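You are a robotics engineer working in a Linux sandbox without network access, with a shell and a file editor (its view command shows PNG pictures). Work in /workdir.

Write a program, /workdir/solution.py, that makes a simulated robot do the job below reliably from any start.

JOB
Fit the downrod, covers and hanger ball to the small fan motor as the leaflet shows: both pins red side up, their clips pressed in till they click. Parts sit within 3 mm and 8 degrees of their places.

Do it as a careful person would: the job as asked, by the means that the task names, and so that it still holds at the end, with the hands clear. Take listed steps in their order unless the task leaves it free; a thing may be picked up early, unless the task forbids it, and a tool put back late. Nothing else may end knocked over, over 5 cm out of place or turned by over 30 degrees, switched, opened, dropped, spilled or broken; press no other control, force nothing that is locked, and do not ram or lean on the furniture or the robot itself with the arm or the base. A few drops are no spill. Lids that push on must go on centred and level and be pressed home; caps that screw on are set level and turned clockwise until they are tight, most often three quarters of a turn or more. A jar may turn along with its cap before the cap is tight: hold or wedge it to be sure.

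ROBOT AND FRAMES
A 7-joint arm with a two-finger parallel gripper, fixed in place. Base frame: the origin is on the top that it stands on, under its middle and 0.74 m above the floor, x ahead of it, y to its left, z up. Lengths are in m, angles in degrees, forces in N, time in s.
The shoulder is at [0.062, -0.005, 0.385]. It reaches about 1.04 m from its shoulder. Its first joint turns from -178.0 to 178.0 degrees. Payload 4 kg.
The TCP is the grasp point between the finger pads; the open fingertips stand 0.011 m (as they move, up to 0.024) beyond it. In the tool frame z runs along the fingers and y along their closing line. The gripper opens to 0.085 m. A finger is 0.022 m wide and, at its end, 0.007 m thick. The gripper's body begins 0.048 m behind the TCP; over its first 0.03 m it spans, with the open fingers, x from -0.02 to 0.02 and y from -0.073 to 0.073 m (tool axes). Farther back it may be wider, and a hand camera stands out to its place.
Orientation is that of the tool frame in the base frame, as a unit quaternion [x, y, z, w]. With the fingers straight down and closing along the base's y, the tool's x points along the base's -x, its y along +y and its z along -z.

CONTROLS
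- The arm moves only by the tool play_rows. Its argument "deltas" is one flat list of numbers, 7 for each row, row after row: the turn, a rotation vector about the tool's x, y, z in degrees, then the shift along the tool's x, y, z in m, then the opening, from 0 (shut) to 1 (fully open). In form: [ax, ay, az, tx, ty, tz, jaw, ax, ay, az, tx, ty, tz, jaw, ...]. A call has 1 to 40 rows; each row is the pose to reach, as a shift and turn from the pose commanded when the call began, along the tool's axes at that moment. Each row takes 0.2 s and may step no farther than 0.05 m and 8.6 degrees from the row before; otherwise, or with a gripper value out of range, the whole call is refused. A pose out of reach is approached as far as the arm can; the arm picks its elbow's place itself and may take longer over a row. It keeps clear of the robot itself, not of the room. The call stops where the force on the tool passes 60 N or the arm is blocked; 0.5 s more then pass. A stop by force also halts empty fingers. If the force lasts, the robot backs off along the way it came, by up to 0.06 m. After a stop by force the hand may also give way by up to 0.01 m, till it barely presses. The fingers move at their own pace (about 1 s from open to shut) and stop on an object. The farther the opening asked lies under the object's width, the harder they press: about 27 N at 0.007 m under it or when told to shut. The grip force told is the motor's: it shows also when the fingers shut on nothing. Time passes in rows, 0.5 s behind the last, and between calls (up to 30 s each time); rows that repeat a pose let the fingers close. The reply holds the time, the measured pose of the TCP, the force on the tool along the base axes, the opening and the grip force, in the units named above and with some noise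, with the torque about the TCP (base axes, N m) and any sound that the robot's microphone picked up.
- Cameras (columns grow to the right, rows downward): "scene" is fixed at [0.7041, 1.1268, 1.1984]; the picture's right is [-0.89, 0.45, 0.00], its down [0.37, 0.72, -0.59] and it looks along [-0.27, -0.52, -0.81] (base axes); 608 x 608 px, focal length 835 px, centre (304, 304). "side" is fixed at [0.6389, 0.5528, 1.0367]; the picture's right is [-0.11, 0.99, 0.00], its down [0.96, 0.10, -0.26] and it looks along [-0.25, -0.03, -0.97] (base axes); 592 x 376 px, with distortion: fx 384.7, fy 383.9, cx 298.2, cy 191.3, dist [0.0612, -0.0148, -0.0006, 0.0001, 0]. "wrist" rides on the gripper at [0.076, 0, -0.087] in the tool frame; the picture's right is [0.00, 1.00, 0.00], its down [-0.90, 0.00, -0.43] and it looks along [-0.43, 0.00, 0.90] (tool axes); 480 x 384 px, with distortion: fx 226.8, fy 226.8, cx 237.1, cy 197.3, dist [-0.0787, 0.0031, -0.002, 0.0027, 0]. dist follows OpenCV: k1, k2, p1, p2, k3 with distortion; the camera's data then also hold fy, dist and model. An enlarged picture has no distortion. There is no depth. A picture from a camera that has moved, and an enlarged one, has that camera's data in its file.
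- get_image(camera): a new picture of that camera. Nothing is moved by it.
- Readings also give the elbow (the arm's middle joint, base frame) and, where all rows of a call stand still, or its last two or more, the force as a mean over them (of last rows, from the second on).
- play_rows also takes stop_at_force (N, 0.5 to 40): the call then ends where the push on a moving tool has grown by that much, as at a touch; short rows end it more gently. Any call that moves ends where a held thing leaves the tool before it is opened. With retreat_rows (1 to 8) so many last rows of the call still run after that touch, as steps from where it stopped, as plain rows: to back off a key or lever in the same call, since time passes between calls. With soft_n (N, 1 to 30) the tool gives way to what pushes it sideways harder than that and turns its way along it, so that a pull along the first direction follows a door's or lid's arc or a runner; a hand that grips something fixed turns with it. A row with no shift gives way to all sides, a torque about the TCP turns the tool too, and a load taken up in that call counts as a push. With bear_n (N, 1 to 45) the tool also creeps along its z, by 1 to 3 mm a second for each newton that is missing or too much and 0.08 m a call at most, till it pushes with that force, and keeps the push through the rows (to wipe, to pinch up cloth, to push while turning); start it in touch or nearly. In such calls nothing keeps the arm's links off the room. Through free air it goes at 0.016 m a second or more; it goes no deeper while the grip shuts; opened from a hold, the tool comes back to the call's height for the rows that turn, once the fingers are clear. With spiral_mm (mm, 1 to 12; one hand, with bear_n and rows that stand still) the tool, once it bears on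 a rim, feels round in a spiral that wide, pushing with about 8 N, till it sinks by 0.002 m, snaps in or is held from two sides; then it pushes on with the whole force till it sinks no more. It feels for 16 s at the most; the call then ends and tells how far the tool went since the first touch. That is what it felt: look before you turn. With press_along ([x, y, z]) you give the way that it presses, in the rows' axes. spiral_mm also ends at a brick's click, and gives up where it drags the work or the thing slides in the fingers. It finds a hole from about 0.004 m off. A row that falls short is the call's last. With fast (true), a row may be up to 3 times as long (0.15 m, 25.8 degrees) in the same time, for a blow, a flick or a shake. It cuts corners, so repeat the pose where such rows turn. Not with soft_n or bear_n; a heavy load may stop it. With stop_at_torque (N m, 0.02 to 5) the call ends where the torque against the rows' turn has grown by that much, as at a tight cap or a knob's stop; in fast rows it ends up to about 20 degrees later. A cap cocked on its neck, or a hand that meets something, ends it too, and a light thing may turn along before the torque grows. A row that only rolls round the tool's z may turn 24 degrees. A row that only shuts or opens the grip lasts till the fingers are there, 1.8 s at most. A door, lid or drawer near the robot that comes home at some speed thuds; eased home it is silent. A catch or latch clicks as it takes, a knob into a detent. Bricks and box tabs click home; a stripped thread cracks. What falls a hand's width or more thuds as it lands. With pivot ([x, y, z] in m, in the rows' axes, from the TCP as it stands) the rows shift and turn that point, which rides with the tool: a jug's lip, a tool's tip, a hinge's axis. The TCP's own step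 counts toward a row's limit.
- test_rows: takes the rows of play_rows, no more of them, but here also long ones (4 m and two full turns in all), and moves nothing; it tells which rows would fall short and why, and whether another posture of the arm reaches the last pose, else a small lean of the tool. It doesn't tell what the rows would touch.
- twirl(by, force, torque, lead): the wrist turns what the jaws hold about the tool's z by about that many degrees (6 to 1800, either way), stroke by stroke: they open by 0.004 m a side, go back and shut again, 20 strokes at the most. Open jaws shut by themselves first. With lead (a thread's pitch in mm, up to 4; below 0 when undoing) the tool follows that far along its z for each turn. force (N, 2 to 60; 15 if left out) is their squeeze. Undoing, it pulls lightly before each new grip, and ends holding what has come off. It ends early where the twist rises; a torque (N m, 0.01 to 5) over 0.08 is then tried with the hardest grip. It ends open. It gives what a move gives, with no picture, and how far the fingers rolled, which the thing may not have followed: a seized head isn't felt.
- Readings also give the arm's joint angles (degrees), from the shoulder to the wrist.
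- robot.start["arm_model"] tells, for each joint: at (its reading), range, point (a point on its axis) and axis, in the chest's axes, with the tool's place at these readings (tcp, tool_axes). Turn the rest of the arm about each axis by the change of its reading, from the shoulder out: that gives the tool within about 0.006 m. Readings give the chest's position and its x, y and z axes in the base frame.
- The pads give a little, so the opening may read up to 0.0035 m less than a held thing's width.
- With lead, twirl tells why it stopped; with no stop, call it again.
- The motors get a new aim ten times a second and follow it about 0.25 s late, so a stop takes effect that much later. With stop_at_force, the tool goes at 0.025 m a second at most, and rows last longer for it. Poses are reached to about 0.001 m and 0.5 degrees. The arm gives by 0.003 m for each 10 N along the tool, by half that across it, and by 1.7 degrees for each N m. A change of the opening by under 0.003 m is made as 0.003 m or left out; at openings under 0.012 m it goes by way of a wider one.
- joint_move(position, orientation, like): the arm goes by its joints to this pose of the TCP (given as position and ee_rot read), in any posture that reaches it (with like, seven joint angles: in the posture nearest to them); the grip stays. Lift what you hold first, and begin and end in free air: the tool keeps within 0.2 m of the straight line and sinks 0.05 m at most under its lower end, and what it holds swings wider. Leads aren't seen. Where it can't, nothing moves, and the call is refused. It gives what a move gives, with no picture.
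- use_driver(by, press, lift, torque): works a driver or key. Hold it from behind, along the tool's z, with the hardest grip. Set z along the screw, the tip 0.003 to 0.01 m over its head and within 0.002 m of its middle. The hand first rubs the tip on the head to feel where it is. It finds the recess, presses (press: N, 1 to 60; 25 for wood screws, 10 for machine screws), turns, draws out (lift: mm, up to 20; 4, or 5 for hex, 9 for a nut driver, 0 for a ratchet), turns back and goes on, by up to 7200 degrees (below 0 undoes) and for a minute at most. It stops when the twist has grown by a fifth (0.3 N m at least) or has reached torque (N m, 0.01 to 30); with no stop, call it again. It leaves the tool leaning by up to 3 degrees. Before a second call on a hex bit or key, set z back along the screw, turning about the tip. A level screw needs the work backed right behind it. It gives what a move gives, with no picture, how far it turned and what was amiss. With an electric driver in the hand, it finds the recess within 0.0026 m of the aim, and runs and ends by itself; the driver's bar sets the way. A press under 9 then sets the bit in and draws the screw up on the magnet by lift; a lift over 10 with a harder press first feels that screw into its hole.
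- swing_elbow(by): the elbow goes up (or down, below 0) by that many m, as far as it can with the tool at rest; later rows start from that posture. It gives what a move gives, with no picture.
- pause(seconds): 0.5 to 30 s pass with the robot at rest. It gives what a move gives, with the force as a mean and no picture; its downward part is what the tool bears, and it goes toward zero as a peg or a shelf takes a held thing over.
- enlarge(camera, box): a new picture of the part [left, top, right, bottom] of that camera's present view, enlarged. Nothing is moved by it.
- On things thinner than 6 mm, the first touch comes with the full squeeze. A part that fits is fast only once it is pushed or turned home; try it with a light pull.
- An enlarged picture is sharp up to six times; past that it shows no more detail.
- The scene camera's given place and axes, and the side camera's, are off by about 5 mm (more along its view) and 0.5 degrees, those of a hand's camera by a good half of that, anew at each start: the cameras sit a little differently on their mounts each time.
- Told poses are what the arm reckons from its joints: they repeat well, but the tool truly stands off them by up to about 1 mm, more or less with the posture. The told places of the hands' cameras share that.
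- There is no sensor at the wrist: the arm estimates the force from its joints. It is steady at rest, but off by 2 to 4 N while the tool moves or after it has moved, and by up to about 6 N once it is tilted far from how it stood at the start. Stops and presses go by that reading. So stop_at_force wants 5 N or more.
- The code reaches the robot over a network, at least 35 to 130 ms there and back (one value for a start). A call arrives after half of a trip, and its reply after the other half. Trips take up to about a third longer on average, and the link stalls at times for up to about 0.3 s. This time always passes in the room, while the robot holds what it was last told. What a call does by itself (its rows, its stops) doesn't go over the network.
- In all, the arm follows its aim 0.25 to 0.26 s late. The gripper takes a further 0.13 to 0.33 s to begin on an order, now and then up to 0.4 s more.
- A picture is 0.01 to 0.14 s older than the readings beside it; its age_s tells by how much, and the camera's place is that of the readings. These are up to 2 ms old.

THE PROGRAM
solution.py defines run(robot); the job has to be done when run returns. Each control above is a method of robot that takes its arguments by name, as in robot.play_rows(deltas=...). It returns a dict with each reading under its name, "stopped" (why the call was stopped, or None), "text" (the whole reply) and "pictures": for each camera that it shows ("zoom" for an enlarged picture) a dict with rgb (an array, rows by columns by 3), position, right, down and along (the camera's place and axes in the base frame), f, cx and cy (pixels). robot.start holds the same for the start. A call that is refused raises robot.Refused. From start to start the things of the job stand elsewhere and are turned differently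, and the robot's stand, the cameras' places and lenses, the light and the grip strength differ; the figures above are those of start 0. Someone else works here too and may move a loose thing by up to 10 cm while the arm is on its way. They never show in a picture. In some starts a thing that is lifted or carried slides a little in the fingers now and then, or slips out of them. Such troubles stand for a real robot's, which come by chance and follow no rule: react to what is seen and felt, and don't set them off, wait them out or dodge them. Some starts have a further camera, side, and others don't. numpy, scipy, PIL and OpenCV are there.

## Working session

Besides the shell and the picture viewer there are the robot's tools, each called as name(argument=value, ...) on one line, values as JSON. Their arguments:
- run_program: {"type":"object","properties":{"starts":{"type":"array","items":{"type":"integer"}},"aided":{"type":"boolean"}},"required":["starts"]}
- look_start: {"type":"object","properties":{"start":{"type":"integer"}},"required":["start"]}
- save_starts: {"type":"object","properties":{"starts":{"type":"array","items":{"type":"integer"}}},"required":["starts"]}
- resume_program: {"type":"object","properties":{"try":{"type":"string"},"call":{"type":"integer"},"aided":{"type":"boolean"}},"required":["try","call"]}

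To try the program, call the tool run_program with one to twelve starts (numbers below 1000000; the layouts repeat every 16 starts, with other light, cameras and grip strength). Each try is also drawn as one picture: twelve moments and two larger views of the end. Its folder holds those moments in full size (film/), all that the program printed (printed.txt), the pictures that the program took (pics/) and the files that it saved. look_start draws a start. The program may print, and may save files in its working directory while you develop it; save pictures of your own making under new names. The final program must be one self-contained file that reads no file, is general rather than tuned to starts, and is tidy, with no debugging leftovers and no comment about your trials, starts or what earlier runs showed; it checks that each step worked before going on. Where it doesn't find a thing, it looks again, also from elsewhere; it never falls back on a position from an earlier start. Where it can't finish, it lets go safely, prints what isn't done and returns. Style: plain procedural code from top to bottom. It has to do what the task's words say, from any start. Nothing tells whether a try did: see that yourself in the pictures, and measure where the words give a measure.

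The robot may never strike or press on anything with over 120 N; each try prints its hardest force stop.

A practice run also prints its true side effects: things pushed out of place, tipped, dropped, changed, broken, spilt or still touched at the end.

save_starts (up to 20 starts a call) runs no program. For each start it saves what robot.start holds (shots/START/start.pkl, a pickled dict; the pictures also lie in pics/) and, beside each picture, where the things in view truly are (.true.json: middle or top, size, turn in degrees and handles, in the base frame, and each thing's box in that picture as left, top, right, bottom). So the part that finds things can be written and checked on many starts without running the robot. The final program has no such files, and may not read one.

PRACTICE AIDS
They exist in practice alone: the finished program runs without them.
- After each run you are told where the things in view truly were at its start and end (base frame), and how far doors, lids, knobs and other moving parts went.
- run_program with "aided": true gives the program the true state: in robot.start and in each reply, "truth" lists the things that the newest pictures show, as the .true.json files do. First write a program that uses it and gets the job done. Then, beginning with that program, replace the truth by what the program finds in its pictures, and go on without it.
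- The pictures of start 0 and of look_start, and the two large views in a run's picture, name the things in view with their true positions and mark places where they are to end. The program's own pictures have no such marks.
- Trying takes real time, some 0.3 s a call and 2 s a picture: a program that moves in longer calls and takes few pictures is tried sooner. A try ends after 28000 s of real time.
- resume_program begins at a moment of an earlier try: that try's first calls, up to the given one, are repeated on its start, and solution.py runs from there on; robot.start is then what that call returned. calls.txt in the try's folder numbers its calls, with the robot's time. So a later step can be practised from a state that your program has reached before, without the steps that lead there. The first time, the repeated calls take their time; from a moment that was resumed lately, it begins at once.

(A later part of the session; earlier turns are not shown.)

run_program(starts=[175,191,199,212,215,218,220,222,224,225,226,227], aided=true)

```text
start 175: the program ran to its end; ended at 2677 s after 1874 calls; force stops 0; side effects: none; picture: runs/030_start175/film.png
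truly, at the start (base frame, m): short downrod middle [0.217, 0.615, 0.085], turned 115.0 degrees; cross pin middle [0.479, 0.691, 0.01], turned 155.0 degrees; coupling cover middle [0.455, 0.435, 0.053], turned 102.0 degrees; trim ring middle [0.237, 0.222, 0.014], turned 110.0 degrees; white canopy middle [0.278, 0.088, 0.035], turned 89.0 degrees; hanger ball middle [0.227, 0.715, 0.035], turned 60.0 degrees; cross pin middle [0.39, 0.697, 0.014], turned 2.0 degrees; small fan motor middle [0.282, 0.44, 0.066], turned 90.0 degrees; green kit board middle [0.312, 0.44, 0.017], turned 90.0 degrees; downrod leaflet middle [0.02, 0.475, 0.133], turned 93.0 degrees
truly, at the end (base frame, m): short downrod middle [0.285, 0.398, 0.167], turned 92.0 degrees; cross pin middle [0.285, 0.398, 0.227], turned 92.0 degrees; coupling cover middle [0.285, 0.399, 0.126], turned 116.0 degrees; trim ring middle [0.285, 0.399, 0.149], turned -132.0 degrees; white canopy middle [0.284, 0.399, 0.181], turned -120.0 degrees; hanger ball middle [0.285, 0.398, 0.22], turned 92.0 degrees; cross pin middle [0.285, 0.398, 0.107], turned 90.0 degrees; spring clip middle [0.282, 0.377, 0.237], turned 92.0 degrees; small fan motor middle [0.284, 0.398, 0.066], turned 89.0 degrees; green kit board middle [0.312, 0.434, 0.017], turned 90.0 degrees; downrod leaflet middle [0.02, 0.475, 0.133], turned 93.0 degrees
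Trying again: the upper pin does not slide home.
Trying again: the upper pin does not slide home.
Trying again: the upper pin does not slide home.
Trying again: the upper pin does not slide home.
Trying again: the upper pin does not slide home.
Trying again: the upper pin does not slide home.
Trying again: the upper pin slipped out of the fingers.
Trying again: the upper pin is not seen where it was.

start 191: the program ran to its end; ended at 1193 s after 752 calls; force stops 0; side effects: none; picture: runs/030_start191/film.png
truly, at the start (base frame, m): short downrod middle [0.217, 0.615, 0.085], turned 115.0 degrees; cross pin middle [0.479, 0.691, 0.01], turned 155.0 degrees; coupling cover middle [0.455, 0.435, 0.053], turned 102.0 degrees; trim ring middle [0.237, 0.222, 0.014], turned 110.0 degrees; white canopy middle [0.278, 0.088, 0.035], turned 89.0 degrees; hanger ball middle [0.227, 0.715, 0.035], turned 60.0 degrees; cross pin middle [0.39, 0.697, 0.014], turned 2.0 degrees; small fan motor middle [0.282, 0.44, 0.066], turned 90.0 degrees; green kit board middle [0.312, 0.44, 0.017], turned 90.0 degrees
truly, at the end (base frame, m): short downrod middle [0.283, 0.439, 0.167], turned 92.0 degrees; cross pin middle [0.283, 0.439, 0.227], turned 92.0 degrees; coupling cover middle [0.283, 0.438, 0.126], turned 118.0 degrees; trim ring middle [0.283, 0.439, 0.149], turned 121.0 degrees; white canopy middle [0.283, 0.439, 0.181], turned -114.0 degrees; hanger ball middle [0.283, 0.439, 0.22], turned 92.0 degrees; cross pin middle [0.282, 0.44, 0.107], turned 90.0 degrees; spring clip middle [0.28, 0.419, 0.237], turned 90.0 degrees; small fan motor middle [0.282, 0.439, 0.066], turned 90.0 degrees; green kit board middle [0.312, 0.44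, 0.017], turned 90.0 degrees; downrod leaflet middle [0.02, 0.475, 0.133], turned 93.0 degrees
Trying again: the ring slipped out of the fingers.

start 199: the program ran to its end; ended at 1123 s after 756 calls; force stops 0; side effects: none; picture: runs/030_start199/film.png
truly, at the start (base frame, m): short downrod middle [0.217, 0.615, 0.085], turned 115.0 degrees; cross pin middle [0.278, 0.588, 0.014], turned -106.0 degrees; coupling cover middle [0.47, 0.771, 0.051], turned 128.0 degrees; trim ring middle [0.481, 0.341, 0.012], turned -15.0 degrees; white canopy middle [0.318, 0.097, 0.035], turned -140.0 degrees; hanger ball middle [0.227, 0.715, 0.035], turned 60.0 degrees; cross pin middle [0.369, 0.649, 0.014], turned -32.0 degrees; downrod leaflet middle [0.006, 0.464, 0.133], turned 85.0 degrees; small fan motor middle [0.282, 0.44, 0.066], turned 90.0 degrees
truly, at the end (base frame, m): short downrod middle [0.283, 0.44, 0.167], turned 92.0 degrees; cross pin middle [0.283, 0.439, 0.227], turned 92.0 degrees; coupling cover middle [0.283, 0.439, 0.126], turned 129.0 degrees; trim ring middle [0.284, 0.439, 0.149], turned 16.0 degrees; white canopy middle [0.284, 0.439, 0.181], turned 12.0 degrees; hanger ball middle [0.283, 0.439, 0.22], turned 92.0 degrees; cross pin middle [0.282, 0.44, 0.107], turned 91.0 degrees; spring clip middle [0.28, 0.419, 0.237], turned 92.0 degrees; small fan motor middle [0.282, 0.44, 0.066], turned 90.0 degrees; green kit board middle [0.312, 0.44, 0.017], turned 90.0 degrees; downrod leaflet middle [0.006, 0.464, 0.133], turned 85.0 degrees
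The lower clip is in, but does not seem to stand square.

start 212: the program ran to its end; ended at 1126 s after 736 calls; force stops 0; side effects: none; picture: runs/030_start212/film.png
truly, at the start (base frame, m): short downrod middle [0.588, 0.352, 0.085], turned 70.0 degrees; cross pin middle [0.663, 0.5, 0.014], turned -45.0 degrees; coupling cover middle [0.776, 0.198, 0.053], turned -172.0 degrees; trim ring middle [0.542, -0.068, 0.012], turned -85.0 degrees; white canopy middle [0.332, -0.086, 0.035], turned 135.0 degrees; hanger ball middle [0.666, 0.416, 0.035], turned 15.0 degrees; cross pin middle [0.704, 0.112, 0.013], turned 158.0 degrees; small fan motor middle [0.511, 0.182, 0.066], turned 45.0 degrees; downrod leaflet middle [0.305, 0.38, 0.133], turned 49.0 degrees; green kit board middle [0.532, 0.161, 0.017], turned 45.0 degrees
truly, at the end (base frame, m): short downrod middle [0.511, 0.183, 0.167], turned 47.0 degrees; cross pin middle [0.51, 0.182, 0.227], turned 47.0 degrees; coupling cover middle [0.776, 0.198, 0.053], turned -172.0 degrees; trim ring middle [0.542, -0.068, 0.012], turned -85.0 degrees; white canopy middle [0.332, -0.086, 0.035], turned 135.0 degrees; hanger ball middle [0.51, 0.182, 0.22], turned 47.0 degrees; cross pin middle [0.51, 0.182, 0.107], turned 45.0 degrees; spring clip middle [0.494, 0.169, 0.237], turned 47.0 degrees; spring clip middle [0.492, 0.172, 0.116], turned 46.0 degrees; small fan motor middle [0.511, 0.182, 0.066], turned 45.0 degrees; green kit board middle [0.532, 0.161, 0.017], turned 45.0 degrees; downrod leaflet middle [0.305, 0.38, 0.133], turned 49.0 degrees
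Trying again: the upper clip did not click.

start 215: the program ran to its end; ended at 1065 s after 734 calls; force stops 0; side effects: none; picture: runs/030_start215/film.png
truly, at the start (base frame, m): short downrod middle [0.217, 0.615, 0.085], turned 115.0 degrees; cross pin middle [0.278, 0.588, 0.014], turned -106.0 degrees; coupling cover middle [0.47, 0.771, 0.051], turned 128.0 degrees; trim ring middle [0.481, 0.341, 0.012], turned -15.0 degrees; white canopy middle [0.318, 0.097, 0.035], turned -140.0 degrees; hanger ball middle [0.227, 0.715, 0.035], turned 60.0 degrees; cross pin middle [0.369, 0.649, 0.014], turned -32.0 degrees; small fan motor middle [0.282, 0.44, 0.066], turned 90.0 degrees; green kit board middle [0.312, 0.44, 0.017], turned 90.0 degrees
truly, at the end (base frame, m): short downrod middle [0.282, 0.44, 0.167], turned 92.0 degrees; cross pin middle [0.282, 0.44, 0.107], turned 90.0 degrees; coupling cover middle [0.47, 0.771, 0.051], turned 128.0 degrees; trim ring middle [0.482, 0.341, 0.012], turned -14.0 degrees; white canopy middle [0.318, 0.097, 0.035], turned -140.0 degrees; hanger ball middle [0.282, 0.439, 0.22], turned 93.0 degrees; cross pin middle [0.282, 0.439, 0.227], turned 93.0 degrees; spring clip middle [0.28, 0.419, 0.237], turned 91.0 degrees; spring clip middle [0.276, 0.419, 0.116], turned 92.0 degrees; small fan motor middle [0.282, 0.44, 0.066], turned 90.0 degrees; green kit board middle [0.312, 0.44, 0.017], turned 90.0 degrees; downrod leaflet middle [0.006, 0.464, 0.133], turned 85.0 degrees
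Trying again: the upper clip did not click.

start 218: the program ran to its end; ended at 932 s after 611 calls; force stops 0; side effects: none; picture: runs/030_start218/film.png
truly, at the start (base frame, m): short downrod middle [0.624, 0.388, 0.085], turned 70.0 degrees; cross pin middle [0.771, 0.169, 0.011], turned -86.0 degrees; coupling cover middle [0.867, 0.318, 0.053], turned -4.0 degrees; trim ring middle [0.561, -0.02, 0.014], turned 142.0 degrees; white canopy middle [0.355, 0.076, 0.035], turned 45.0 degrees; hanger ball middle [0.701, 0.451, 0.035], turned 15.0 degrees; cross pin middle [0.599, 0.072, 0.014], turned -160.0 degrees; spring clip middle [0.48, -0.006, 0.034], turned 45.0 degrees; spring clip middle [0.523, 0.037, 0.034], turned 45.0 degrees; small fan motor middle [0.546, 0.218, 0.066], turned 45.0 degrees; green kit board middle [0.567, 0.197, 0.017], turned 45.0 degrees
truly, at the end (base frame, m): short downrod middle [0.546, 0.218, 0.167], turned 46.0 degrees; cross pin middle [0.546, 0.218, 0.107], turned 45.0 degrees; coupling cover middle [0.867, 0.318, 0.053], turned -4.0 degrees; trim ring middle [0.561, -0.02, 0.014], turned 142.0 degrees; white canopy middle [0.355, 0.076, 0.035], turned 45.0 degrees; hanger ball middle [0.546, 0.217, 0.22], turned 46.0 degrees; cross pin middle [0.545, 0.217, 0.227], turned 46.0 degrees; spring clip middle [0.503, 0.017, 0.018], turned 45.0 degrees; spring clip middle [0.529, 0.206, 0.117], turned 45.0 degrees
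Trying again: the upper clip is not seen where it was.
Trying again: the fingers did not close on the upper clip.
Stopped: there is no way to take the upper clip. Not fitted: upper clip.

start 220: the program ran to its end; ended at 1624 s after 1140 calls; force stops 0; side effects: none; picture: runs/030_start220/film.png
truly, at the start (base frame, m): short downrod middle [0.402, 0.143, 0.085], turned -110.0 degrees; cross pin middle [0.404, 0.088, 0.014], turned -35.0 degrees; coupling cover middle [0.269, 0.34, 0.053], turned 136.0 degrees; trim ring middle [0.33, 0.441, 0.012], turned 18.0 degrees; white canopy middle [0.658, 0.407, 0.035], turned 48.0 degrees; hanger ball middle [0.324, 0.079, 0.035], turned -165.0 degrees; cross pin middle [0.423, 0.448, 0.014], turned -139.0 degrees; spring clip middle [0.545, 0.536, 0.034], turned -135.0 degrees; spring clip middle [0.503, 0.494, 0.034], turned -135.0 degrees; small fan motor middle [0.479, 0.312, 0.066], turned -135.0 degrees; green kit board middle [0.458, 0.334, 0.017], turned -135.0 degrees; downrod leaflet middle [0.653, 0.105, 0.133], turned -130.0 degrees
truly, at the end (base frame, m): short downrod middle [0.477, 0.315, 0.167], turned -133.0 degrees; cross pin middle [0.477, 0.315, 0.107], turned -134.0 degrees; coupling cover middle [0.269, 0.341, 0.053], turned 136.0 degrees; trim ring middle [0.328, 0.442, 0.012], turned 18.0 degrees; white canopy middle [0.657, 0.408, 0.035], turned 48.0 degrees; hanger ball middle [0.477, 0.315, 0.22], turned -132.0 degrees; cross pin middle [0.475, 0.313, 0.227], turned -132.0 degrees; spring clip middle [0.495, 0.32, 0.228], turned -142.0 degrees; spring clip middle [0.499, 0.322, 0.109], turned -136.0 degrees; small fan motor middle [0.477, 0.316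, 0.066], turned -134.0 degrees; green kit board middle [0.457, 0.334, 0.017], turned -135.0 degrees; downrod leaflet middle [0.653, 0.105, 0.133], turned -130.0 degrees
Trying again: the upper clip did not click.
Trying again: the upper clip did not click.
Trying again: the upper clip did not click.
Trying again: the upper clip did not click.
Trying again: the upper clip did not click.
Trying again: the upper clip did not click.
Trying again: the upper clip did not click.
Trying again: the upper clip did not click.
Trying again: the upper clip did not click.
Trying again: there is no way to reach the upper clip.
Trying again: there is no way to reach the upper clip.
Stopped: the upper clip could not be fitted. Not fitted: upper clip.

start 222: the program ran to its end; ended at 1344 s after 850 calls; force stops 0; side effects: none; picture: runs/030_start222/film.png
truly, at the start (base frame, m): short downrod middle [0.615, -0.217, 0.085], turned 25.0 degrees; cross pin middle [0.703, -0.476, 0.01], turned 137.0 degrees; coupling cover middle [0.737, -0.385, 0.053], turned -76.0 degrees; trim ring middle [0.234, -0.46, 0.014], turned -5.0 degrees; white canopy middle [0.234, -0.239, 0.035], turned 98.0 degrees; hanger ball middle [0.715, -0.227, 0.035], turned -30.0 degrees; cross pin middle [0.516, -0.415, 0.014], turned -2.0 degrees; spring clip middle [0.235, -0.394, 0.034], turned 0.0 degrees; spring clip middle [0.295, -0.394, 0.034], turned 0.0 degrees; downrod leaflet middle [0.469, -0.011, 0.133], turned -3.0 degrees; small fan motor middle [0.44, -0.282, 0.066], turned 0.0 degrees; green kit board middle [0.44, -0.312, 0.017], turned 0.0 degrees
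truly, at the end (base frame, m): short downrod middle [0.44, -0.282, 0.167], turned 3.0 degrees; cross pin middle [0.44, -0.282, 0.107], turned 1.0 degrees; coupling cover middle [0.69, -0.31, 0.053], turned -80.0 degrees; trim ring middle [0.234, -0.46, 0.014], turned -5.0 degrees; white canopy middle [0.234, -0.239, 0.035], turned 98.0 degrees; hanger ball middle [0.439, -0.282, 0.22], turned 5.0 degrees; cross pin middle [0.44, -0.282, 0.227], turned 4.0 degrees; spring clip middle [0.42, -0.28, 0.237], turned -2.0 degrees; spring clip middle [0.419, -0.277, 0.116], turned 2.0 degrees; small fan motor middle [0.44, -0.282, 0.066], turned 0.0 degrees; green kit board middle [0.44, -0.312, 0.017], turned 0.0 degrees; downrod leaflet middle [0.469, -0.011, 0.133], turned -3.0 degrees
Trying again: the rod slipped out of the fingers.
Trying again: the lower pin slipped out of the fingers.
Trying again: the upper pin slipped out of the fingers.
Trying again: the hand met something on its way to the upper pin.

start 224: the program ran to its end; ended at 1478 s after 926 calls; force stops 0; side effects: none; picture: runs/030_start224/film.png
truly, at the start (base frame, m): short downrod middle [0.217, 0.665, 0.085], turned 115.0 degrees; cross pin middle [0.151, 0.723, 0.012], turned -53.0 degrees; coupling cover middle [0.302, 0.675, 0.053], turned 2.0 degrees; trim ring middle [0.382, 0.227, 0.014], turned -148.0 degrees; white canopy middle [0.219, 0.284, 0.035], turned -157.0 degrees; hanger ball middle [0.227, 0.765, 0.035], turned 60.0 degrees; cross pin middle [0.487, 0.557, 0.01], turned 171.0 degrees; spring clip middle [0.394, 0.284, 0.034], turned 90.0 degrees; spring clip middle [0.394, 0.344, 0.034], turned 90.0 degrees; downrod leaflet middle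 [0.002, 0.454, 0.133], turned 88.0 degrees; small fan motor middle [0.282, 0.49, 0.066], turned 90.0 degrees; green kit board middle [0.312, 0.49, 0.017], turned 90.0 degrees
truly, at the end (base frame, m): short downrod middle [0.285, 0.49, 0.167], turned 94.0 degrees; cross pin middle [0.282, 0.49, 0.107], turned 91.0 degrees; coupling cover middle [0.285, 0.49, 0.126], turned 1.0 degrees; trim ring middle [0.285, 0.489, 0.149], turned -177.0 degrees; white canopy middle [0.284, 0.49, 0.181], turned -61.0 degrees; hanger ball middle [0.287, 0.489, 0.22], turned 96.0 degrees; cross pin middle [0.287, 0.49, 0.227], turned 95.0 degrees; spring clip middle [0.285, 0.469, 0.238], turned 94.0 degrees; small fan motor middle [0.282, 0.49, 0.066], turned 90.0 degrees; green kit board middle [0.312, 0.49, 0.017], turned 90.0 degrees; downrod leaflet middle [0.002, 0.454, 0.133], turned 88.0 degrees
Trying again: the ring slipped out of the fingers.
Trying again: the ring slipped out of the fingers.
Trying again: the upper clip did not click.

start 225: the program ran to its end; ended at 1435 s after 917 calls; force stops 0; side effects: none; picture: runs/030_start225/film.png
truly, at the start (base frame, m): short downrod middle [0.615, -0.167, 0.085], turned 25.0 degrees; cross pin middle [0.452, -0.389, 0.014], turned 156.0 degrees; coupling cover middle [0.787, -0.363, 0.053], turned -99.0 degrees; trim ring middle [0.28, -0.405, 0.014], turned 96.0 degrees; white canopy middle [0.205, -0.197, 0.035], turned 0.0 degrees; hanger ball middle [0.715, -0.177, 0.035], turned -30.0 degrees; cross pin middle [0.732, -0.257, 0.014], turned 51.0 degrees; spring clip middle [0.235, -0.344, 0.034], turned 0.0 degrees; spring clip middle [0.295, -0.344, 0.034], turned 0.0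 degrees; downrod leaflet middle [0.454, 0.046, 0.133], turned 5.0 degrees; small fan motor middle [0.44, -0.232, 0.066], turned 0.0 degrees
truly, at the end (base frame, m): short downrod middle [0.439, -0.233, 0.167], turned 4.0 degrees; cross pin middle [0.439, -0.234, 0.227], turned 5.0 degrees; coupling cover middle [0.439, -0.234, 0.126], turned -162.0 degrees; trim ring middle [0.44, -0.234, 0.149], turned -113.0 degrees; white canopy middle [0.438, -0.235, 0.181], turned 134.0 degrees; hanger ball middle [0.439, -0.234, 0.22], turned 5.0 degrees; cross pin middle [0.44, -0.232, 0.107], turned 1.0 degrees; spring clip middle [0.42, -0.233, 0.237], turned -25.0 degrees; small fan motor middle [0.44, -0.232, 0.066], turned 0.0 degrees; green kit board middle [0.44, -0.262, 0.017], turned 0.0 degrees; downrod leaflet middle [0.454, 0.046, 0.133], turned 5.0 degrees
Trying again: the rod slipped out of the fingers.
The upper clip is in, but does not seem to stand square.

start 226: the program ran to its end; ended at 1424 s after 879 calls; force stops 0; side effects: none; picture: runs/030_start226/film.png
truly, at the start (base frame, m): short downrod middle [0.385, -0.183, 0.085], turned -155.0 degrees; cross pin middle [0.222, -0.157, 0.014], turned -80.0 degrees; coupling cover middle [0.367, 0.004, 0.053], turned -107.0 degrees; trim ring middle [0.884, 0.056, 0.014], turned 13.0 degrees; white canopy middle [0.782, -0.199, 0.035], turned -85.0 degrees; hanger ball middle [0.285, -0.173, 0.035], turned 150.0 degrees; cross pin middle [0.629, 0.037, 0.014], turned -99.0 degrees; spring clip middle [0.764, -0.006, 0.034], turned -180.0 degrees; downrod leaflet middle [0.59, -0.391, 0.133], turned 178.0 degrees; small fan motor middle [0.56, -0.118, 0.066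], turned 180.0 degrees; green kit board middle [0.56, -0.088, 0.017], turned 180.0 degrees
truly, at the end (base frame, m): short downrod middle [0.56, -0.118, 0.167], turned -178.0 degrees; cross pin middle [0.56, -0.118, 0.107], turned -179.0 degrees; coupling cover middle [0.56, -0.116, 0.126], turned 160.0 degrees; trim ring middle [0.561, -0.117, 0.149], turned -2.0 degrees; white canopy middle [0.561, -0.117, 0.181], turned -88.0 degrees; hanger ball middle [0.56, -0.118, 0.22], turned -178.0 degrees; cross pin middle [0.56, -0.118, 0.227], turned -178.0 degrees; spring clip middle [0.59, -0.128, 0.175], turned 148.0 degrees; small fan motor middle [0.56, -0.118, 0.066], turned -180.0 degrees; downrod leaflet middle [0.59, -0.391, 0.133], turned 178.0 degrees; green kit board middle [0.56, -0.088, 0.017], turned -180.0 degrees
Trying again: the lower pin slipped out of the fingers.
Trying again: the upper clip did not click.
Stopped: there is no way to take the upper clip. Not fitted: upper clip.

start 227: the program ran to its end; ended at 3230 s after 1968 calls; force stops 0; side effects: none; picture: runs/030_start227/film.png
truly, at the start (base frame, m): short downrod middle [0.553, 0.317, 0.085], turned 70.0 degrees; cross pin middle [0.66, 0.051, 0.005], turned 47.0 degrees; coupling cover middle [0.785, 0.234, 0.053], turned -162.0 degrees; trim ring middle [0.538, -0.064, 0.013], turned 180.0 degrees; white canopy middle [0.306, -0.032, 0.035], turned -25.0 degrees; hanger ball middle [0.631, 0.381, 0.035], turned 15.0 degrees; cross pin middle [0.68, 0.349, 0.014], turned 36.0 degrees; spring clip middle [0.41, -0.076, 0.034], turned 45.0 degrees; spring clip middle [0.452, -0.034, 0.034], turned 45.0 degrees; small fan motor middle [0.475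, 0.147, 0.066], turned 45.0 degrees; green kit board middle [0.496, 0.126, 0.017], turned 45.0 degrees; downrod leaflet middle [0.264, 0.308, 0.133], turned 42.0 degrees
truly, at the end (base frame, m): short downrod middle [0.487, 0.143, 0.167], turned 50.0 degrees; cross pin middle [0.489, 0.141, 0.227], turned 51.0 degrees; coupling cover middle [0.487, 0.142, 0.126], turned 170.0 degrees; trim ring middle [0.486, 0.143, 0.149], turned 180.0 degrees; white canopy middle [0.487, 0.142, 0.181], turned 113.0 degrees; hanger ball middle [0.488, 0.141, 0.22], turned 52.0 degrees; cross pin middle [0.485, 0.144, 0.107], turned 47.0 degrees; spring clip middle [0.473, 0.129, 0.235], turned 51.0 degrees; small fan motor middle [0.485, 0.144, 0.066], turned 46.0 degrees; green kit board middle [0.5, 0.125, 0.017], turned 45.0 degrees; downrod leaflet middle [0.264, 0.308, 0.133], turned 42.0 degrees
Trying again: the lower clip did not click.
Trying again: the lower clip did not click.
Trying again: the lower clip did not click.
Trying again: the lower clip did not click.
Trying again: the lower clip did not click.
Trying again: the lower clip did not click.
Trying again: the lower clip did not click.
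Trying again: the lower clip did not click.
Trying again: the lower clip did not click.
Trying again: the lower clip did not click.
Trying again: the lower clip did not click.
Trying again: the upper clip did not click.
Trying again: the upper clip did not click.
Trying again: the upper clip did not click.
Trying again: the upper clip did not click.
Trying again: the upper clip did not click.
Trying again: the upper clip did not click.
Trying again: the upper clip did not click.
Trying again: the upper clip did not click.
Trying again: the upper clip did not click.
Trying again: the upper clip did not click.
Trying again: the upper clip did not click.
Trying again: the upper clip did not click.
Stopped: the upper clip could not be fitted. Not fitted: upper clip.
```

```bash
cd /workdir; cat t/insp.py | head -30; python3 -m t.insp 030_start199 030_start212 030_start215 030_start220 030_start222 030_start224 030_start225 030_start226 030_start227 2>&1 | cut -c1-170 | head -150
```

```text
# inspections of clips against the truth
import sys,glob,re,pickle
from dev import *
for run in sys.argv[1:]:
    L=open(f'runs/{run}/log.txt').read().split('\n')
    for i,l in enumerate(L):
        if l.startswith('>> inspect_clip'):
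            name=l[16:].strip(); j=next((k for k in range(i+1,len(L)) if L[k].startswith(('>>','DONE','TROUBLE','END'))),len(L))
            seg=L[i:j]; est=[x for x in seg if x.strip().startswith(name+' change')]; ob=[x for x in seg if x.startswith('OBSERVE') and name in x]
            vs=[int(re.search(r'view (\d+)',x)[1]) for x in seg if re.search(r'view \d+ wrist',x)]
            if not est: print(run[9:],name,'none'); continue
            d=pickle.load(open(f'runs/{run}/view{vs[-1]:03d}.pkl','rb')); K=d['things']['board'][0]; tr=d['truth'] or []
            o=[(round(wrapped(t['yaw']-heading(K[:3,0]))),t.get('tilt'),round(carry(inverse(K),1000*np.array(t['centre']))[1],1)) for t in tr if 'clip' in t['name'] and (t['centre'][2]>.17)==('upper' in name) and t['centre'][2]>.09]
            e=np.array(re.findall(r'\[([^\]]*)\]',est[-1])[3].split(),float); T=inverse(K)@d['tool']
            print(run[9:],name[:5],'v',vs[-1],'az %4.0f'%heading(T[:3,0]),'looks',len(vs)//2,'true(yaw,tilt,y)',o,'est yaw %.0f roll %.0f'%(e[0],e[2]),re.search(r'\] (\d\.\d+ \[\[.*\]\])',ob[-1])[1])
199 lower v 124 az -179 looks 1 true(yaw,tilt,y) [(-3, 3, np.float64(3.1))] est yaw -7 roll -4 0.92 [[0.92, 0.9], [0.0, 0.0]]
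199 lower v 142 az -179 looks 1 true(yaw,tilt,y) [(-2, 0, np.float64(3.1))] est yaw -7 roll -2 0.90 [[0.9, 0.91], [0.0, 0.0]]
199 upper v 303 az -179 looks 1 true(yaw,tilt,y) [(2, 0, np.float64(2.1))] est yaw 2 roll -0 0.97 [[0.98, 0.91], [0.96, 0.4]]
199 upper v 319 az -179 looks 1 true(yaw,tilt,y) [(2, 0, np.float64(2.1))] est yaw 2 roll -0 0.96 [[0.96, 0.91], [0.96, 0.42]]
212 lower v 114 az -114 looks 2 true(yaw,tilt,y) [(3, 9, np.float64(4.5))] est yaw 3 roll -10 0.81 [[0.77, 0.82], [0.0, 0.0]]
212 lower v 122 az -179 looks 1 true(yaw,tilt,y) [(1, 0, np.float64(3.1))] est yaw -1 roll -0 0.91 [[0.89, 0.9], [0.97, 0.1]]
212 upper v 225 az -179 looks 1 true(yaw,tilt,y) [(-2, 5, np.float64(3.1))] est yaw -2 roll -5 0.98 [[0.99, 0.9], [0.97, 0.49]]
212 upper v 233 az -179 looks 1 true(yaw,tilt,y) [(24, 48, np.float64(7.4))] est yaw 24 roll -48 0.97 [[0.96, 0.87], [0.98, 0.45]]
212 upper v 253 az -179 looks 1 true(yaw,tilt,y) [(18, 17, np.float64(3.1))] est yaw 18 roll -16 0.97 [[0.95, 0.9], [0.98, 0.54]]
212 upper v 261 az -179 looks 1 true(yaw,tilt,y) [(8, 5, np.float64(2.4))] est yaw 7 roll -4 0.95 [[0.95, 0.91], [0.96, 0.51]]
212 upper v 269 az -179 looks 1 true(yaw,tilt,y) [(3, 3, np.float64(2.4))] est yaw 2 roll -3 0.98 [[0.98, 0.91], [0.97, 0.49]]
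212 upper v 277 az -179 looks 1 true(yaw,tilt,y) [(3, 21, np.float64(5.2))] est yaw 3 roll -21 0.98 [[0.98, 0.92], [0.98, 0.47]]
212 upper v 295 az -179 looks 1 true(yaw,tilt,y) [(2, 0, np.float64(1.7))] est yaw 1 roll -0 0.95 [[0.94, 0.91], [0.96, 0.51]]
215 lower v 126 az -180 looks 1 true(yaw,tilt,y) [(2, 5, np.float64(3.0))] est yaw 3 roll -5 0.86 [[0.76, 0.9], [0.94, 0.44]]
215 lower v 134 az -180 looks 1 true(yaw,tilt,y) [(2, 2, np.float64(2.0))] est yaw 3 roll -2 0.89 [[0.81, 0.9], [0.97, 0.44]]
215 upper v 235 az -179 looks 1 true(yaw,tilt,y) [(4, 4, np.float64(3.0))] est yaw 3 roll -4 0.97 [[0.98, 0.9], [0.96, 0.58]]
215 upper v 243 az -179 looks 1 true(yaw,tilt,y) [(5, 34, np.float64(6.0))] est yaw 4 roll -33 0.95 [[0.97, 0.92], [0.93, 0.55]]
215 upper v 263 az -179 looks 1 true(yaw,tilt,y) [(7, 7, np.float64(1.0))] est yaw 6 roll -2 0.98 [[0.98, 0.91], [0.99, 0.58]]
215 upper v 271 az -179 looks 1 true(yaw,tilt,y) [(0, 1, np.float64(2.0))] est yaw 0 roll -1 0.98 [[0.99, 0.91], [0.98, 0.54]]
215 upper v 279 az -179 looks 1 true(yaw,tilt,y) [(2, 18, np.float64(4.0))] est yaw 2 roll -18 0.98 [[0.97, 0.91], [0.98, 0.55]]
215 upper v 297 az -179 looks 1 true(yaw,tilt,y) [(1, 0, np.float64(1.0))] est yaw 1 roll -1 0.97 [[0.96, 0.9], [0.98, 0.59]]
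220 lower v 120 az  180 looks 1 true(yaw,tilt,y) [(-4, 8, np.float64(4.2))] est yaw -5 roll -9 0.90 [[0.82, 0.91], [0.96, 0.86]]
220 lower v 128 az -180 looks 1 true(yaw,tilt,y) [(-4, 2, np.float64(2.8))] est yaw -4 roll -3 0.91 [[0.84, 0.9], [0.96, 0.86]]
220 lower v 146 az  180 looks 1 true(yaw,tilt,y) [(-5, 0, np.float64(2.1))] est yaw -4 roll -0 0.90 [[0.85, 0.9], [0.94, 0.86]]
220 upper v 249 az  178 looks 1 true(yaw,tilt,y) [(-2, 5, np.float64(3.5))] est yaw -2 roll -5 0.98 [[1.0, 0.88], [0.95, 0.88]]
220 upper v 257 az  178 looks 1 true(yaw,tilt,y) [(-3, 18, np.float64(3.5))] est yaw -3 roll -18 0.95 [[0.98, 0.76], [0.77, 0.86]]
220 upper v 265 az  178 looks 1 true(yaw,tilt,y) [(0, 31, np.float64(4.9))] est yaw 0 roll -31 0.97 [[1.0, 0.9], [0.94, 0.87]]
220 upper v 285 az  178 looks 1 true(yaw,tilt,y) [(4, 16, np.float64(2.8))] est yaw 4 roll -14 0.97 [[0.98, 0.89], [0.95, 0.88]]
220 upper v 293 az  178 looks 1 true(yaw,tilt,y) [(4, 4, np.float64(1.4))] est yaw 3 roll -3 0.97 [[0.99, 0.88], [0.94, 0.86]]
220 upper v 301 az  178 looks 1 true(yaw,tilt,y) [(-4, 24, np.float64(2.8))] est yaw -4 roll -24 0.99 [[0.99, 0.9], [0.99, 0.88]]
220 upper v 319 az  178 looks 1 true(yaw,tilt,y) [(1, 12, np.float64(1.4))] est yaw 1 roll -8 0.97 [[0.99, 0.89], [0.94, 0.87]]
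220 upper v 327 az  178 looks 1 true(yaw,tilt,y) [(-6, 29, np.float64(2.8))] est yaw -6 roll -28 0.97 [[0.98, 0.91], [0.96, 0.88]]
220 upper v 349 az  178 looks 1 true(yaw,tilt,y) [(4, 16, np.float64(0.7))] est yaw 4 roll -14 0.98 [[0.99, 0.9], [0.96, 0.87]]
220 upper v 357 az  178 looks 1 true(yaw,tilt,y) [(6, 6, np.float64(-0.7))] est yaw 6 roll -0 0.98 [[0.99, 0.9], [0.97, 0.86]]
220 upper v 365 az  178 looks 1 true(yaw,tilt,y) [(-2, 3, np.float64(0.7))] est yaw -2 roll -0 0.97 [[0.97, 0.89], [0.97, 0.88]]
220 upper v 373 az  178 looks 1 true(yaw,tilt,y) [(-6, 26, np.float64(1.4))] est yaw -5 roll -25 0.98 [[0.98, 0.91], [0.98, 0.88]]
220 upper v 381 az  178 looks 1 true(yaw,tilt,y) [(-7, 51, np.float64(4.2))] est yaw -6 roll -51 0.98 [[0.98, 0.87], [0.97, 0.88]]
220 upper v 389 az  178 looks 1 true(yaw,tilt,y) [(-6, 51, np.float64(4.2))] est yaw -6 roll -51 0.96 [[0.98, 0.86], [0.93, 0.88]]
220 upper v 397 az  178 looks 1 true(yaw,tilt,y) [(-6, 54, np.float64(4.2))] est yaw -6 roll -54 0.97 [[0.98, 0.85], [0.96, 0.87]]
220 upper v 405 az  178 looks 1 true(yaw,tilt,y) [(-7, 62, np.float64(4.9))] est yaw -7 roll -63 0.97 [[0.97, 0.85], [0.98, 0.87]]
220 upper v 409 az  178 looks 1 true(yaw,tilt,y) [(-7, 62, np.float64(4.9))] est yaw -7 roll -63 0.97 [[0.97, 0.85], [0.98, 0.87]]
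222 lower v 140 az -115 looks 2 true(yaw,tilt,y) [(1, 5, np.float64(3.8))] est yaw 1 roll -6 0.92 [[0.93, 0.84], [0.99, 0.24]]
222 lower v 148 az -178 looks 1 true(yaw,tilt,y) [(1, 0, np.float64(2.8))] est yaw -0 roll -1 0.88 [[0.8, 0.9], [0.96, 0.25]]
222 upper v 312 az -178 looks 1 true(yaw,tilt,y) [(-1, 5, np.float64(2.8))] est yaw -1 roll -4 0.94 [[0.95, 0.9], [0.92, 0.47]]
222 upper v 320 az -178 looks 1 true(yaw,tilt,y) [(-2, 22, np.float64(4.8))] est yaw -2 roll -22 0.95 [[0.93, 0.9], [0.96, 0.39]]
222 upper v 340 az -179 looks 1 true(yaw,tilt,y) [(-2, 1, np.float64(1.8))] est yaw -2 roll -2 0.92 [[0.91, 0.9], [0.92, 0.45]]
224 lower v 118 az  179 looks 1 true(yaw,tilt,y) [(0, 6, np.float64(4.5))] est yaw 0 roll -7 0.86 [[0.8, 0.92], [0.91, 0.9]]
224 lower v 126 az  179 looks 1 true(yaw,tilt,y) [(1, 3, np.float64(4.5))] est yaw 2 roll -3 0.84 [[0.8, 0.89], [0.86, 0.9]]
224 lower v 146 az  179 looks 1 true(yaw,tilt,y) [(0, 0, np.float64(3.5))] est yaw 1 roll -0 0.85 [[0.82, 0.9], [0.88, 0.92]]
224 upper v 319 az  179 looks 1 true(yaw,tilt,y) [(15, 6, np.float64(4.5))] est yaw 14 roll -6 0.96 [[0.97, 0.89], [0.96, 0.91]]
224 upper v 327 az  179 looks 1 true(yaw,tilt,y) [(-1, 6, np.float64(4.5))] est yaw -1 roll -6 0.98 [[0.99, 0.9], [0.98, 0.9]]
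224 upper v 343 az  114 looks 3 true(yaw,tilt,y) [(-1, 20, np.float64(-0.5))] est yaw -1 roll -20 0.95 [[0.94, 0.9], [0.98, 0.94]]
224 upper v 363 az  179 looks 1 true(yaw,tilt,y) [(2, 3, np.float64(-2.5))] est yaw 2 roll -4 0.98 [[0.99, 0.91], [0.97, 0.93]]
224 upper v 371 az  179 looks 1 true(yaw,tilt,y) [(4, 1, np.float64(-2.5))] est yaw 4 roll -1 0.97 [[0.96, 0.9], [0.97, 0.93]]
225 lower v 166 az -115 looks 2 true(yaw,tilt,y) [(-5, 5, np.float64(3.5))] est yaw -5 roll -6 0.93 [[0.91, 0.84], [0.99, 0.23]]
225 lower v 178 az -114 looks 2 true(yaw,tilt,y) [(-2, 6, np.float64(3.5))] est yaw -2 roll -6 0.91 [[0.86, 0.84], [0.99, 0.25]]
225 lower v 186 az -178 looks 1 true(yaw,tilt,y) [(-3, 4, np.float64(3.5))] est yaw -3 roll -4 0.88 [[0.8, 0.84], [0.96, 0.25]]
225 lower v 206 az -179 looks 1 true(yaw,tilt,y) [(-3, 0, np.float64(2.5))] est yaw -4 roll -1 0.92 [[0.88, 0.9], [0.96, 0.27]]
225 upper v 355 az -178 looks 1 true(yaw,tilt,y) [(0, 4, np.float64(2.5))] est yaw 0 roll -4 0.99 [[0.99, 0.88], [0.99, 0.45]]
225 upper v 363 az -179 looks 1 true(yaw,tilt,y) [(-20, 37, np.float64(2.5))] est yaw -19 roll -34 0.97 [[0.96, 0.84], [0.98, 0.4]]
225 upper v 385 az -178 looks 1 true(yaw,tilt,y) [(-25, 1, np.float64(-1.5))] est yaw -23 roll -1 0.98 [[0.97, 0.9], [0.99, 0.42]]
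226 lower v 127 az -180 looks 1 true(yaw,tilt,y) [(2, 8, np.float64(4.4))] est yaw 2 roll -8 0.88 [[0.82, 0.91], [0.94, 0.52]]
226 lower v 135 az -179 looks 1 true(yaw,tilt,y) [(2, 4, np.float64(4.4))] est yaw 2 roll -4 0.88 [[0.81, 0.9], [0.94, 0.47]]
226 lower v 153 az  179 looks 1 true(yaw,tilt,y) [(2, 0, np.float64(3.4))] est yaw 2 roll -0 0.85 [[0.8, 0.9], [0.9, 0.58]]
226 upper v 302 az -179 looks 1 true(yaw,tilt,y) [(2, 4, np.float64(4.4))] est yaw 2 roll -4 0.97 [[0.99, 0.88], [0.96, 0.68]]
226 upper clip none
227 lower v 132 az  179 looks 1 true(yaw,tilt,y) [(-2, 19, np.float64(8.7))] est yaw -3 roll -21 0.89 [[0.85, 0.93], [0.93, 0.9]]
227 lower v 150 az  179 looks 1 true(yaw,tilt,y) [(-4, 4, np.float64(5.9))] est yaw -3 roll -6 0.85 [[0.83, 0.92], [0.86, 0.89]]
227 lower v 158 az  179 looks 1 true(yaw,tilt,y) [(3, 12, np.float64(4.4))] est yaw 4 roll 1 0.87 [[0.84, 0.88], [0.89, 0.91]]
227 lower v 166 az  179 looks 1 true(yaw,tilt,y) [(3, 11, np.float64(5.1))] est yaw 4 roll -2 0.85 [[0.84, 0.88], [0.86, 0.91]]
227 lower v 174 az  179 looks 1 true(yaw,tilt,y) [(2, 11, np.float64(5.1))] est yaw -0 roll -6 0.75 [[0.74, 0.88], [0.75, 0.86]]
227 lower v 182 az  179 looks 1 true(yaw,tilt,y) [(1, 11, np.float64(4.4))] est yaw -2 roll -7 0.73 [[0.67, 0.87], [0.78, 0.86]]
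227 lower v 190 az  179 looks 1 true(yaw,tilt,y) [(0, 11, np.float64(4.4))] est yaw -2 roll -6 0.75 [[0.75, 0.88], [0.76, 0.86]]
227 lower v 198 az  179 looks 1 true(yaw,tilt,y) [(-1, 11, np.float64(3.7))] est yaw 6 roll -1 0.84 [[0.82, 0.88], [0.86, 0.91]]
227 lower v 206 az  179 looks 1 true(yaw,tilt,y) [(0, 8, np.float64(3.7))] est yaw -1 roll -1 0.86 [[0.83, 0.89], [0.88, 0.91]]
227 lower v 214 az  179 looks 1 true(yaw,tilt,y) [(-1, 9, np.float64(3.7))] est yaw -0 roll -1 0.84 [[0.84, 0.88], [0.83, 0.9]]
227 lower v 222 az  179 looks 1 true(yaw,tilt,y) [(-2, 10, np.float64(3.0))] est yaw -0 roll -0 0.86 [[0.85, 0.88], [0.87, 0.91]]
227 lower v 230 az  179 looks 1 true(yaw,tilt,y) [(-3, 10, np.float64(3.0))] est yaw -3 roll 0 0.85 [[0.84, 0.87], [0.86, 0.91]]
227 lower v 238 az  179 looks 1 true(yaw,tilt,y) [(-3, 11, np.float64(3.0))] est yaw -2 roll -0 0.86 [[0.85, 0.87], [0.87, 0.9]]
227 lower v 246 az  179 looks 1 true(yaw,tilt,y) [(-3, 10, np.float64(2.3))] est yaw -6 roll -6 0.73 [[0.67, 0.86], [0.78, 0.86]]
227 lower v 254 az  180 looks 1 true(yaw,tilt,y) [(0, 2, np.float64(3.0))] est yaw 7 roll -1 0.89 [[0.85, 0.9], [0.92, 0.92]]
227 lower v 262 az  179 looks 1 true(yaw,tilt,y) [(-1, 2, np.float64(3.0))] est yaw 1 roll -2 0.87 [[0.82, 0.9], [0.92, 0.92]]
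227 lower v 270 az  180 looks 1 true(yaw,tilt,y) [(-1, 1, np.float64(2.3))] est yaw -1 roll -2 0.83 [[0.79, 0.9], [0.87, 0.9]]
227 upper v 435 az  179 looks 1 true(yaw,tilt,y) [(-1, 4, np.float64(3.7))] est yaw -1 roll -5 0.98 [[0.98, 0.9], [0.98, 0.92]]
227 upper v 447 az -116 looks 2 true(yaw,tilt,y) [(2, 21, np.float64(-1.2))] est yaw 3 roll -21 0.95 [[0.87, 0.84], [0.98, 0.93]]
227 upper v 469 az  179 looks 1 true(yaw,tilt,y) [(3, 10, np.float64(-2.6))] est yaw 4 roll -2 0.98 [[0.99, 0.91], [0.97, 0.93]]
227 upper v 477 az  180 looks 1 true(yaw,tilt,y) [(4, 14, np.float64(-3.3))] est yaw 4 roll -11 0.99 [[0.99, 0.92], [0.99, 0.93]]
227 upper v 485 az  180 looks 1 true(yaw,tilt,y) [(4, 17, np.float64(-4.0))] est yaw 4 roll -13 0.98 [[0.98, 0.91], [0.98, 0.93]]
227 upper v 493 az  180 looks 1 true(yaw,tilt,y) [(-3, 15, np.float64(-1.9))] est yaw -3 roll -14 0.96 [[0.94, 0.9], [0.97, 0.93]]
227 upper v 501 az  179 looks 1 true(yaw,tilt,y) [(0, 19, np.float64(-4.0))] est yaw 0 roll -18 0.99 [[0.98, 0.92], [0.99, 0.93]]
227 upper v 509 az  180 looks 1 true(yaw,tilt,y) [(0, 25, np.float64(-3.3))] est yaw -0 roll -24 0.97 [[0.97, 0.91], [0.97, 0.93]]
227 upper v 527 az  179 looks 1 true(yaw,tilt,y) [(3, 10, np.float64(-5.5))] est yaw 3 roll 1 0.98 [[0.99, 0.92], [0.98, 0.93]]
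227 upper v 535 az  179 looks 1 true(yaw,tilt,y) [(6, 11, np.float64(-7.6))] est yaw 6 roll -0 0.99 [[0.99, 0.88], [0.99, 0.93]]
227 upper v 543 az  180 looks 1 true(yaw,tilt,y) [(2, 7, np.float64(-6.2))] est yaw 2 roll 1 0.98 [[0.99, 0.91], [0.98, 0.93]]
227 upper v 551 az  179 looks 1 true(yaw,tilt,y) [(4, 11, np.float64(-6.9))] est yaw 4 roll -3 0.98 [[0.99, 0.91], [0.98, 0.93]]
227 upper v 559 az  179 looks 1 true(yaw,tilt,y) [(4, 16, np.float64(-6.2))] est yaw 4 roll -12 0.98 [[0.99, 0.91], [0.98, 0.93]]
227 upper v 567 az  179 looks 1 true(yaw,tilt,y) [(4, 19, np.float64(-6.2))] est yaw 4 roll -16 0.99 [[0.99, 0.91], [0.99, 0.93]]
227 upper v 575 az  180 looks 1 true(yaw,tilt,y) [(3, 21, np.float64(-6.9))] est yaw 3 roll -19 0.97 [[0.97, 0.91], [0.98, 0.93]]
227 upper v 583 az  180 looks 1 true(yaw,tilt,y) [(1, 27, np.float64(-6.9))] est yaw 1 roll -26 0.97 [[0.97, 0.91], [0.97, 0.94]]
227 upper v 603 az  180 looks 1 true(yaw,tilt,y) [(5, 11, np.float64(-8.3))] est yaw 5 roll -6 0.98 [[0.99, 0.92], [0.98, 0.94]]
```

```bash
cd /workdir && cat t/tr3.py | head -30; python3 -m t.tr3 030_start212 "press_from_above upper" 1 30 | cut -c1-200; python3 -m t.tr3 030_start215 "press_from_above upper" 1 30 | cut -c1-200
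```

```text
# truth of pin and clip at each wrist view, with moves, around the nth match of a pattern
import pickle,sys,re,numpy as np
run,pat,nth,count=sys.argv[1],sys.argv[2],int(sys.argv[3]),int(sys.argv[4])
L=open(f'runs/{run}/log.txt').read().split('\n')
i=[k for k,l in enumerate(L) if pat in l][nth-1]; last=''; out=0
for l in L[i:]:
    s=None
    if l.startswith('>>') or l.startswith('TROUBLE'): s=l.strip()[:60]
    if ' play_' in l:
        v=re.findall(r'\[([^\]]*)\]',l); p,e,F=[np.array(x.split(),float) for x in v[:3]]
        s='  mv %s %s F %s w %s %s'%(p.tolist(),e.tolist(),F.tolist(),re.search(r' w ([\d.]+)',l)[1],'STOP' if 'STOP' in l else 'snap' if 'snap' in l else '')
    m=re.search(r'(\w+ clip) change.*now (.*)',l)
    if m: s='        est %s %s'%(m[1],re.sub(' +',' ',m[2]))
    m=re.match(r'\s+view (\d+) wrist',l)
    if m:
        d=pickle.load(open(f'runs/{run}/view{int(m[1]):03d}.pkl','rb')); tr=d['truth'] or []
        mo=[t for t in tr if 'motor' in t['name']]; o=[]
        if mo:
            a=np.radians(mo[0]['yaw']); R=np.array([[np.cos(a),np.sin(a),0],[-np.sin(a),np.cos(a),0],[0,0,1]])
            for t in tr:
                c=R@(np.array(t['centre'])-np.r_[mo[0]['centre'][:2],0])*1000
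                if np.hypot(*c[:2])<70 and any(k in t['name'] for k in ('pin','clip')) and (c[2]>170)==('upper' in pat): o.append('%s %s t%s y%.0f'%(t['name'].split()[-1],np.round(c,1).tolist(),t.get('tilt'),(t['yaw']-mo[0]['yaw']+180)%360-180))
            s='     v'+m[1]+' '+' | '.join(o)
    if s: print(s); out+=1
    if out>=count: break
>> press_from_above upper clip
  mv [-61.4, -1.7, 310.6] [-179.2, 25.0, 179.9] F [-1.3, -0.1, 0.6] w 0.0 
  mv [-61.2, -1.1, 340.2] [-179.2, 25.0, 179.9] F [-0.3, 0.8, -0.7] w 0.0 
  mv [-20.2, 9.5, 316.8] [0.9, -0.2, 169.2] F [-0.9, 1.3, 0.2] w 0.0 
     v227 pin [0.7, 0.7, 227.0] t0 y1 | clip [-19.8, 4.2, 238.0] t5 y-2
  mv [-20.4, 9.5, 296.1] [0.9, 0.3, 168.8] F [-1.1, 1.4, 0.6] w 0.0 
     v229 pin [0.7, 0.7, 227.0] t0 y1 | clip [-19.8, 4.2, 238.0] t5 y-2
  mv [-19.4, 9.6, 285.7] [0.8, 0.2, 169.2] F [-1.6, 1.1, -1.0] w 0.0 
>> press_down upper clip 7
  mv [-19.1, 10.8, 284.4] [0.8, 0.2, 169.2] F [-1.8, 1.1, -1.1] w 0.0 
  mv [-19.9, 11.0, 283.5] [0.8, 0.2, 169.2] F [-1.2, 0.9, -1.0] w 0.0 
  mv [-19.9, 9.5, 282.1] [0.8, 0.2, 169.2] F [-1.1, 1.3, -1.4] w 0.0 
  mv [-19.4, 10.4, 281.0] [0.9, 0.0, 169.3] F [-1.3, 1.1, -0.5] w 0.0 
  mv [-19.3, 9.5, 280.3] [0.8, 0.2, 169.2] F [-0.8, 1.4, 0.5] w 0.0 
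  mv [-19.4, 10.0, 278.7] [0.8, 0.2, 169.2] F [-0.6, 1.7, 0.4] w 0.0 
  mv [-19.3, 9.8, 278.5] [1.0, 0.1, 169.3] F [-0.8, 2.1, 0.6] w 0.0 
  mv [-19.0, 9.8, 277.8] [1.0, 0.1, 169.5] F [-1.4, 2.8, 2.0] w 0.0 
  mv [-18.8, 9.5, 277.6] [1.0, 0.0, 169.4] F [-1.3, 3.9, 4.1] w 0.0 
  mv [-19.5, 9.8, 277.4] [1.1, 0.0, 169.4] F [-0.9, 4.5, 5.6] w 0.0 
  mv [-19.1, 9.9, 277.2] [1.1, 0.0, 169.4] F [-0.9, 4.7, 6.1] w 0.0 
  mv [-20.3, 6.6, 271.1] [0.8, 0.2, 169.3] F [-1.2, 1.3, -1.4] w 0.0 
  mv [-20.3, 9.1, 283.1] [1.0, 0.1, 169.3] F [-0.8, 0.8, -1.6] w 0.0 
  mv [-20.4, 12.2, 322.3] [0.9, 0.0, 169.3] F [-1.1, 0.8, -2.9] w 0.0 
TROUBLE the upper clip did not click
>> recover upper clip
  mv [-20.8, 13.0, 373.0] [0.9, 0.0, 169.3] F [-0.3, 1.0, -1.0] w 0.0 
>> inspect_clip upper clip
  mv [-60.7, -1.9, 310.4] [-178.9, 25.0, 180.0] F [-1.0, 0.0, 1.0] w 0.0 
     v231 pin [0.7, 0.7, 227.0] t35 y4 | clip [-22.6, 8.5, 231.0] t48 y24
     v233 pin [0.7, 0.7, 227.0] t35 y4 | clip [-22.6, 8.5, 231.0] t48 y24
>> press_from_above upper clip
  mv [-61.1, -0.9, 311.9] [-179.0, 24.8, -179.8] F [0.7, 1.7, 1.9] w 0.0 
  mv [-61.5, -1.1, 340.0] [-179.0, 24.8, -179.8] F [0.7, 0.5, 0.9] w 0.0 
  mv [-20.9, 9.8, 317.8] [0.9, -0.0, 169.5] F [0.7, -0.4, 0.4] w 0.0 
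     v237 pin [0.0, 0.0, 227.0] t0 y0 | clip [-21.0, 4.0, 238.0] t4 y4
  mv [-20.2, 9.5, 296.5] [0.7, -0.1, 169.4] F [0.8, -0.5, 1.4] w 0.0 
     v239 pin [0.0, 0.0, 227.0] t0 y0 | clip [-21.0, 4.0, 238.0] t4 y4
  mv [-20.3, 9.8, 285.3] [0.7, -0.1, 169.4] F [1.0, 0.3, 1.1] w 0.0 
>> press_down upper clip 7
  mv [-20.5, 11.3, 284.0] [0.9, -0.1, 169.4] F [1.3, 0.3, 0.2] w 0.0 
  mv [-21.0, 10.3, 282.4] [0.7, -0.1, 169.4] F [1.8, 0.8, 0.7] w 0.0 
  mv [-20.4, 11.4, 281.6] [0.9, -0.1, 169.4] F [1.4, 0.8, 0.8] w 0.0 
  mv [-20.1, 9.9, 281.1] [0.7, -0.1, 169.4] F [1.1, 1.5, 1.8] w 0.0 
  mv [-21.0, 10.9, 279.7] [0.9, -0.1, 169.4] F [1.6, 0.4, 2.1] w 0.0 
  mv [-20.9, 9.7, 278.5] [0.7, -0.1, 169.4] F [1.7, 0.7, 2.3] w 0.0 
  mv [-20.6, 9.8, 278.2] [0.9, -0.1, 169.4] F [1.4, 1.4, 3.7] w 0.0 
  mv [-20.5, 9.9, 277.8] [0.9, -0.2, 169.5] F [0.7, 1.8, 5.2] w 0.0 
  mv [-20.3, 10.5, 277.1] [0.9, -0.2, 169.5] F [0.7, 2.5, 6.3] w 0.0 
  mv [-20.6, 9.7, 276.3] [0.9, -0.2, 169.5] F [1.8, 1.2, 3.3] w 0.0 
  mv [-20.4, 8.8, 274.8] [0.9, -0.2, 169.5] F [1.7, 2.9, 5.9] w 0.0 
  mv [-19.4, 11.2, 286.4] [0.9, -0.2, 169.5] F [0.9, 0.5, -1.1] w 0.0 
  mv [-20.5, 10.6, 326.6] [0.9, -0.1, 169.4] F [1.7, 0.4, -1.0] w 0.0 
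TROUBLE the upper clip did not click
>> recover upper clip
  mv [-20.4, 11.1, 377.1] [0.9, -0.1, 169.4] F [0.9, 0.5, -0.8] w 0.0 
>> inspect_clip upper clip
  mv [-61.8, -0.3, 311.5] [-179.3, 25.1, -179.9] F [1.0, -0.2, 0.8] w 0.0 
     v241 pin [0.0, 0.0, 227.0] t30 y5 | clip [-20.0, 7.0, 233.0] t34 y5
     v243 pin [0.0, 0.0, 227.0] t30 y5 | clip [-20.0, 7.0, 233.0] t34 y5
        est upper clip [-21.3 -8.5 217.4] [ 4.1 7.4 -33.3] misfit [ 0.7 6. 34.5]
```

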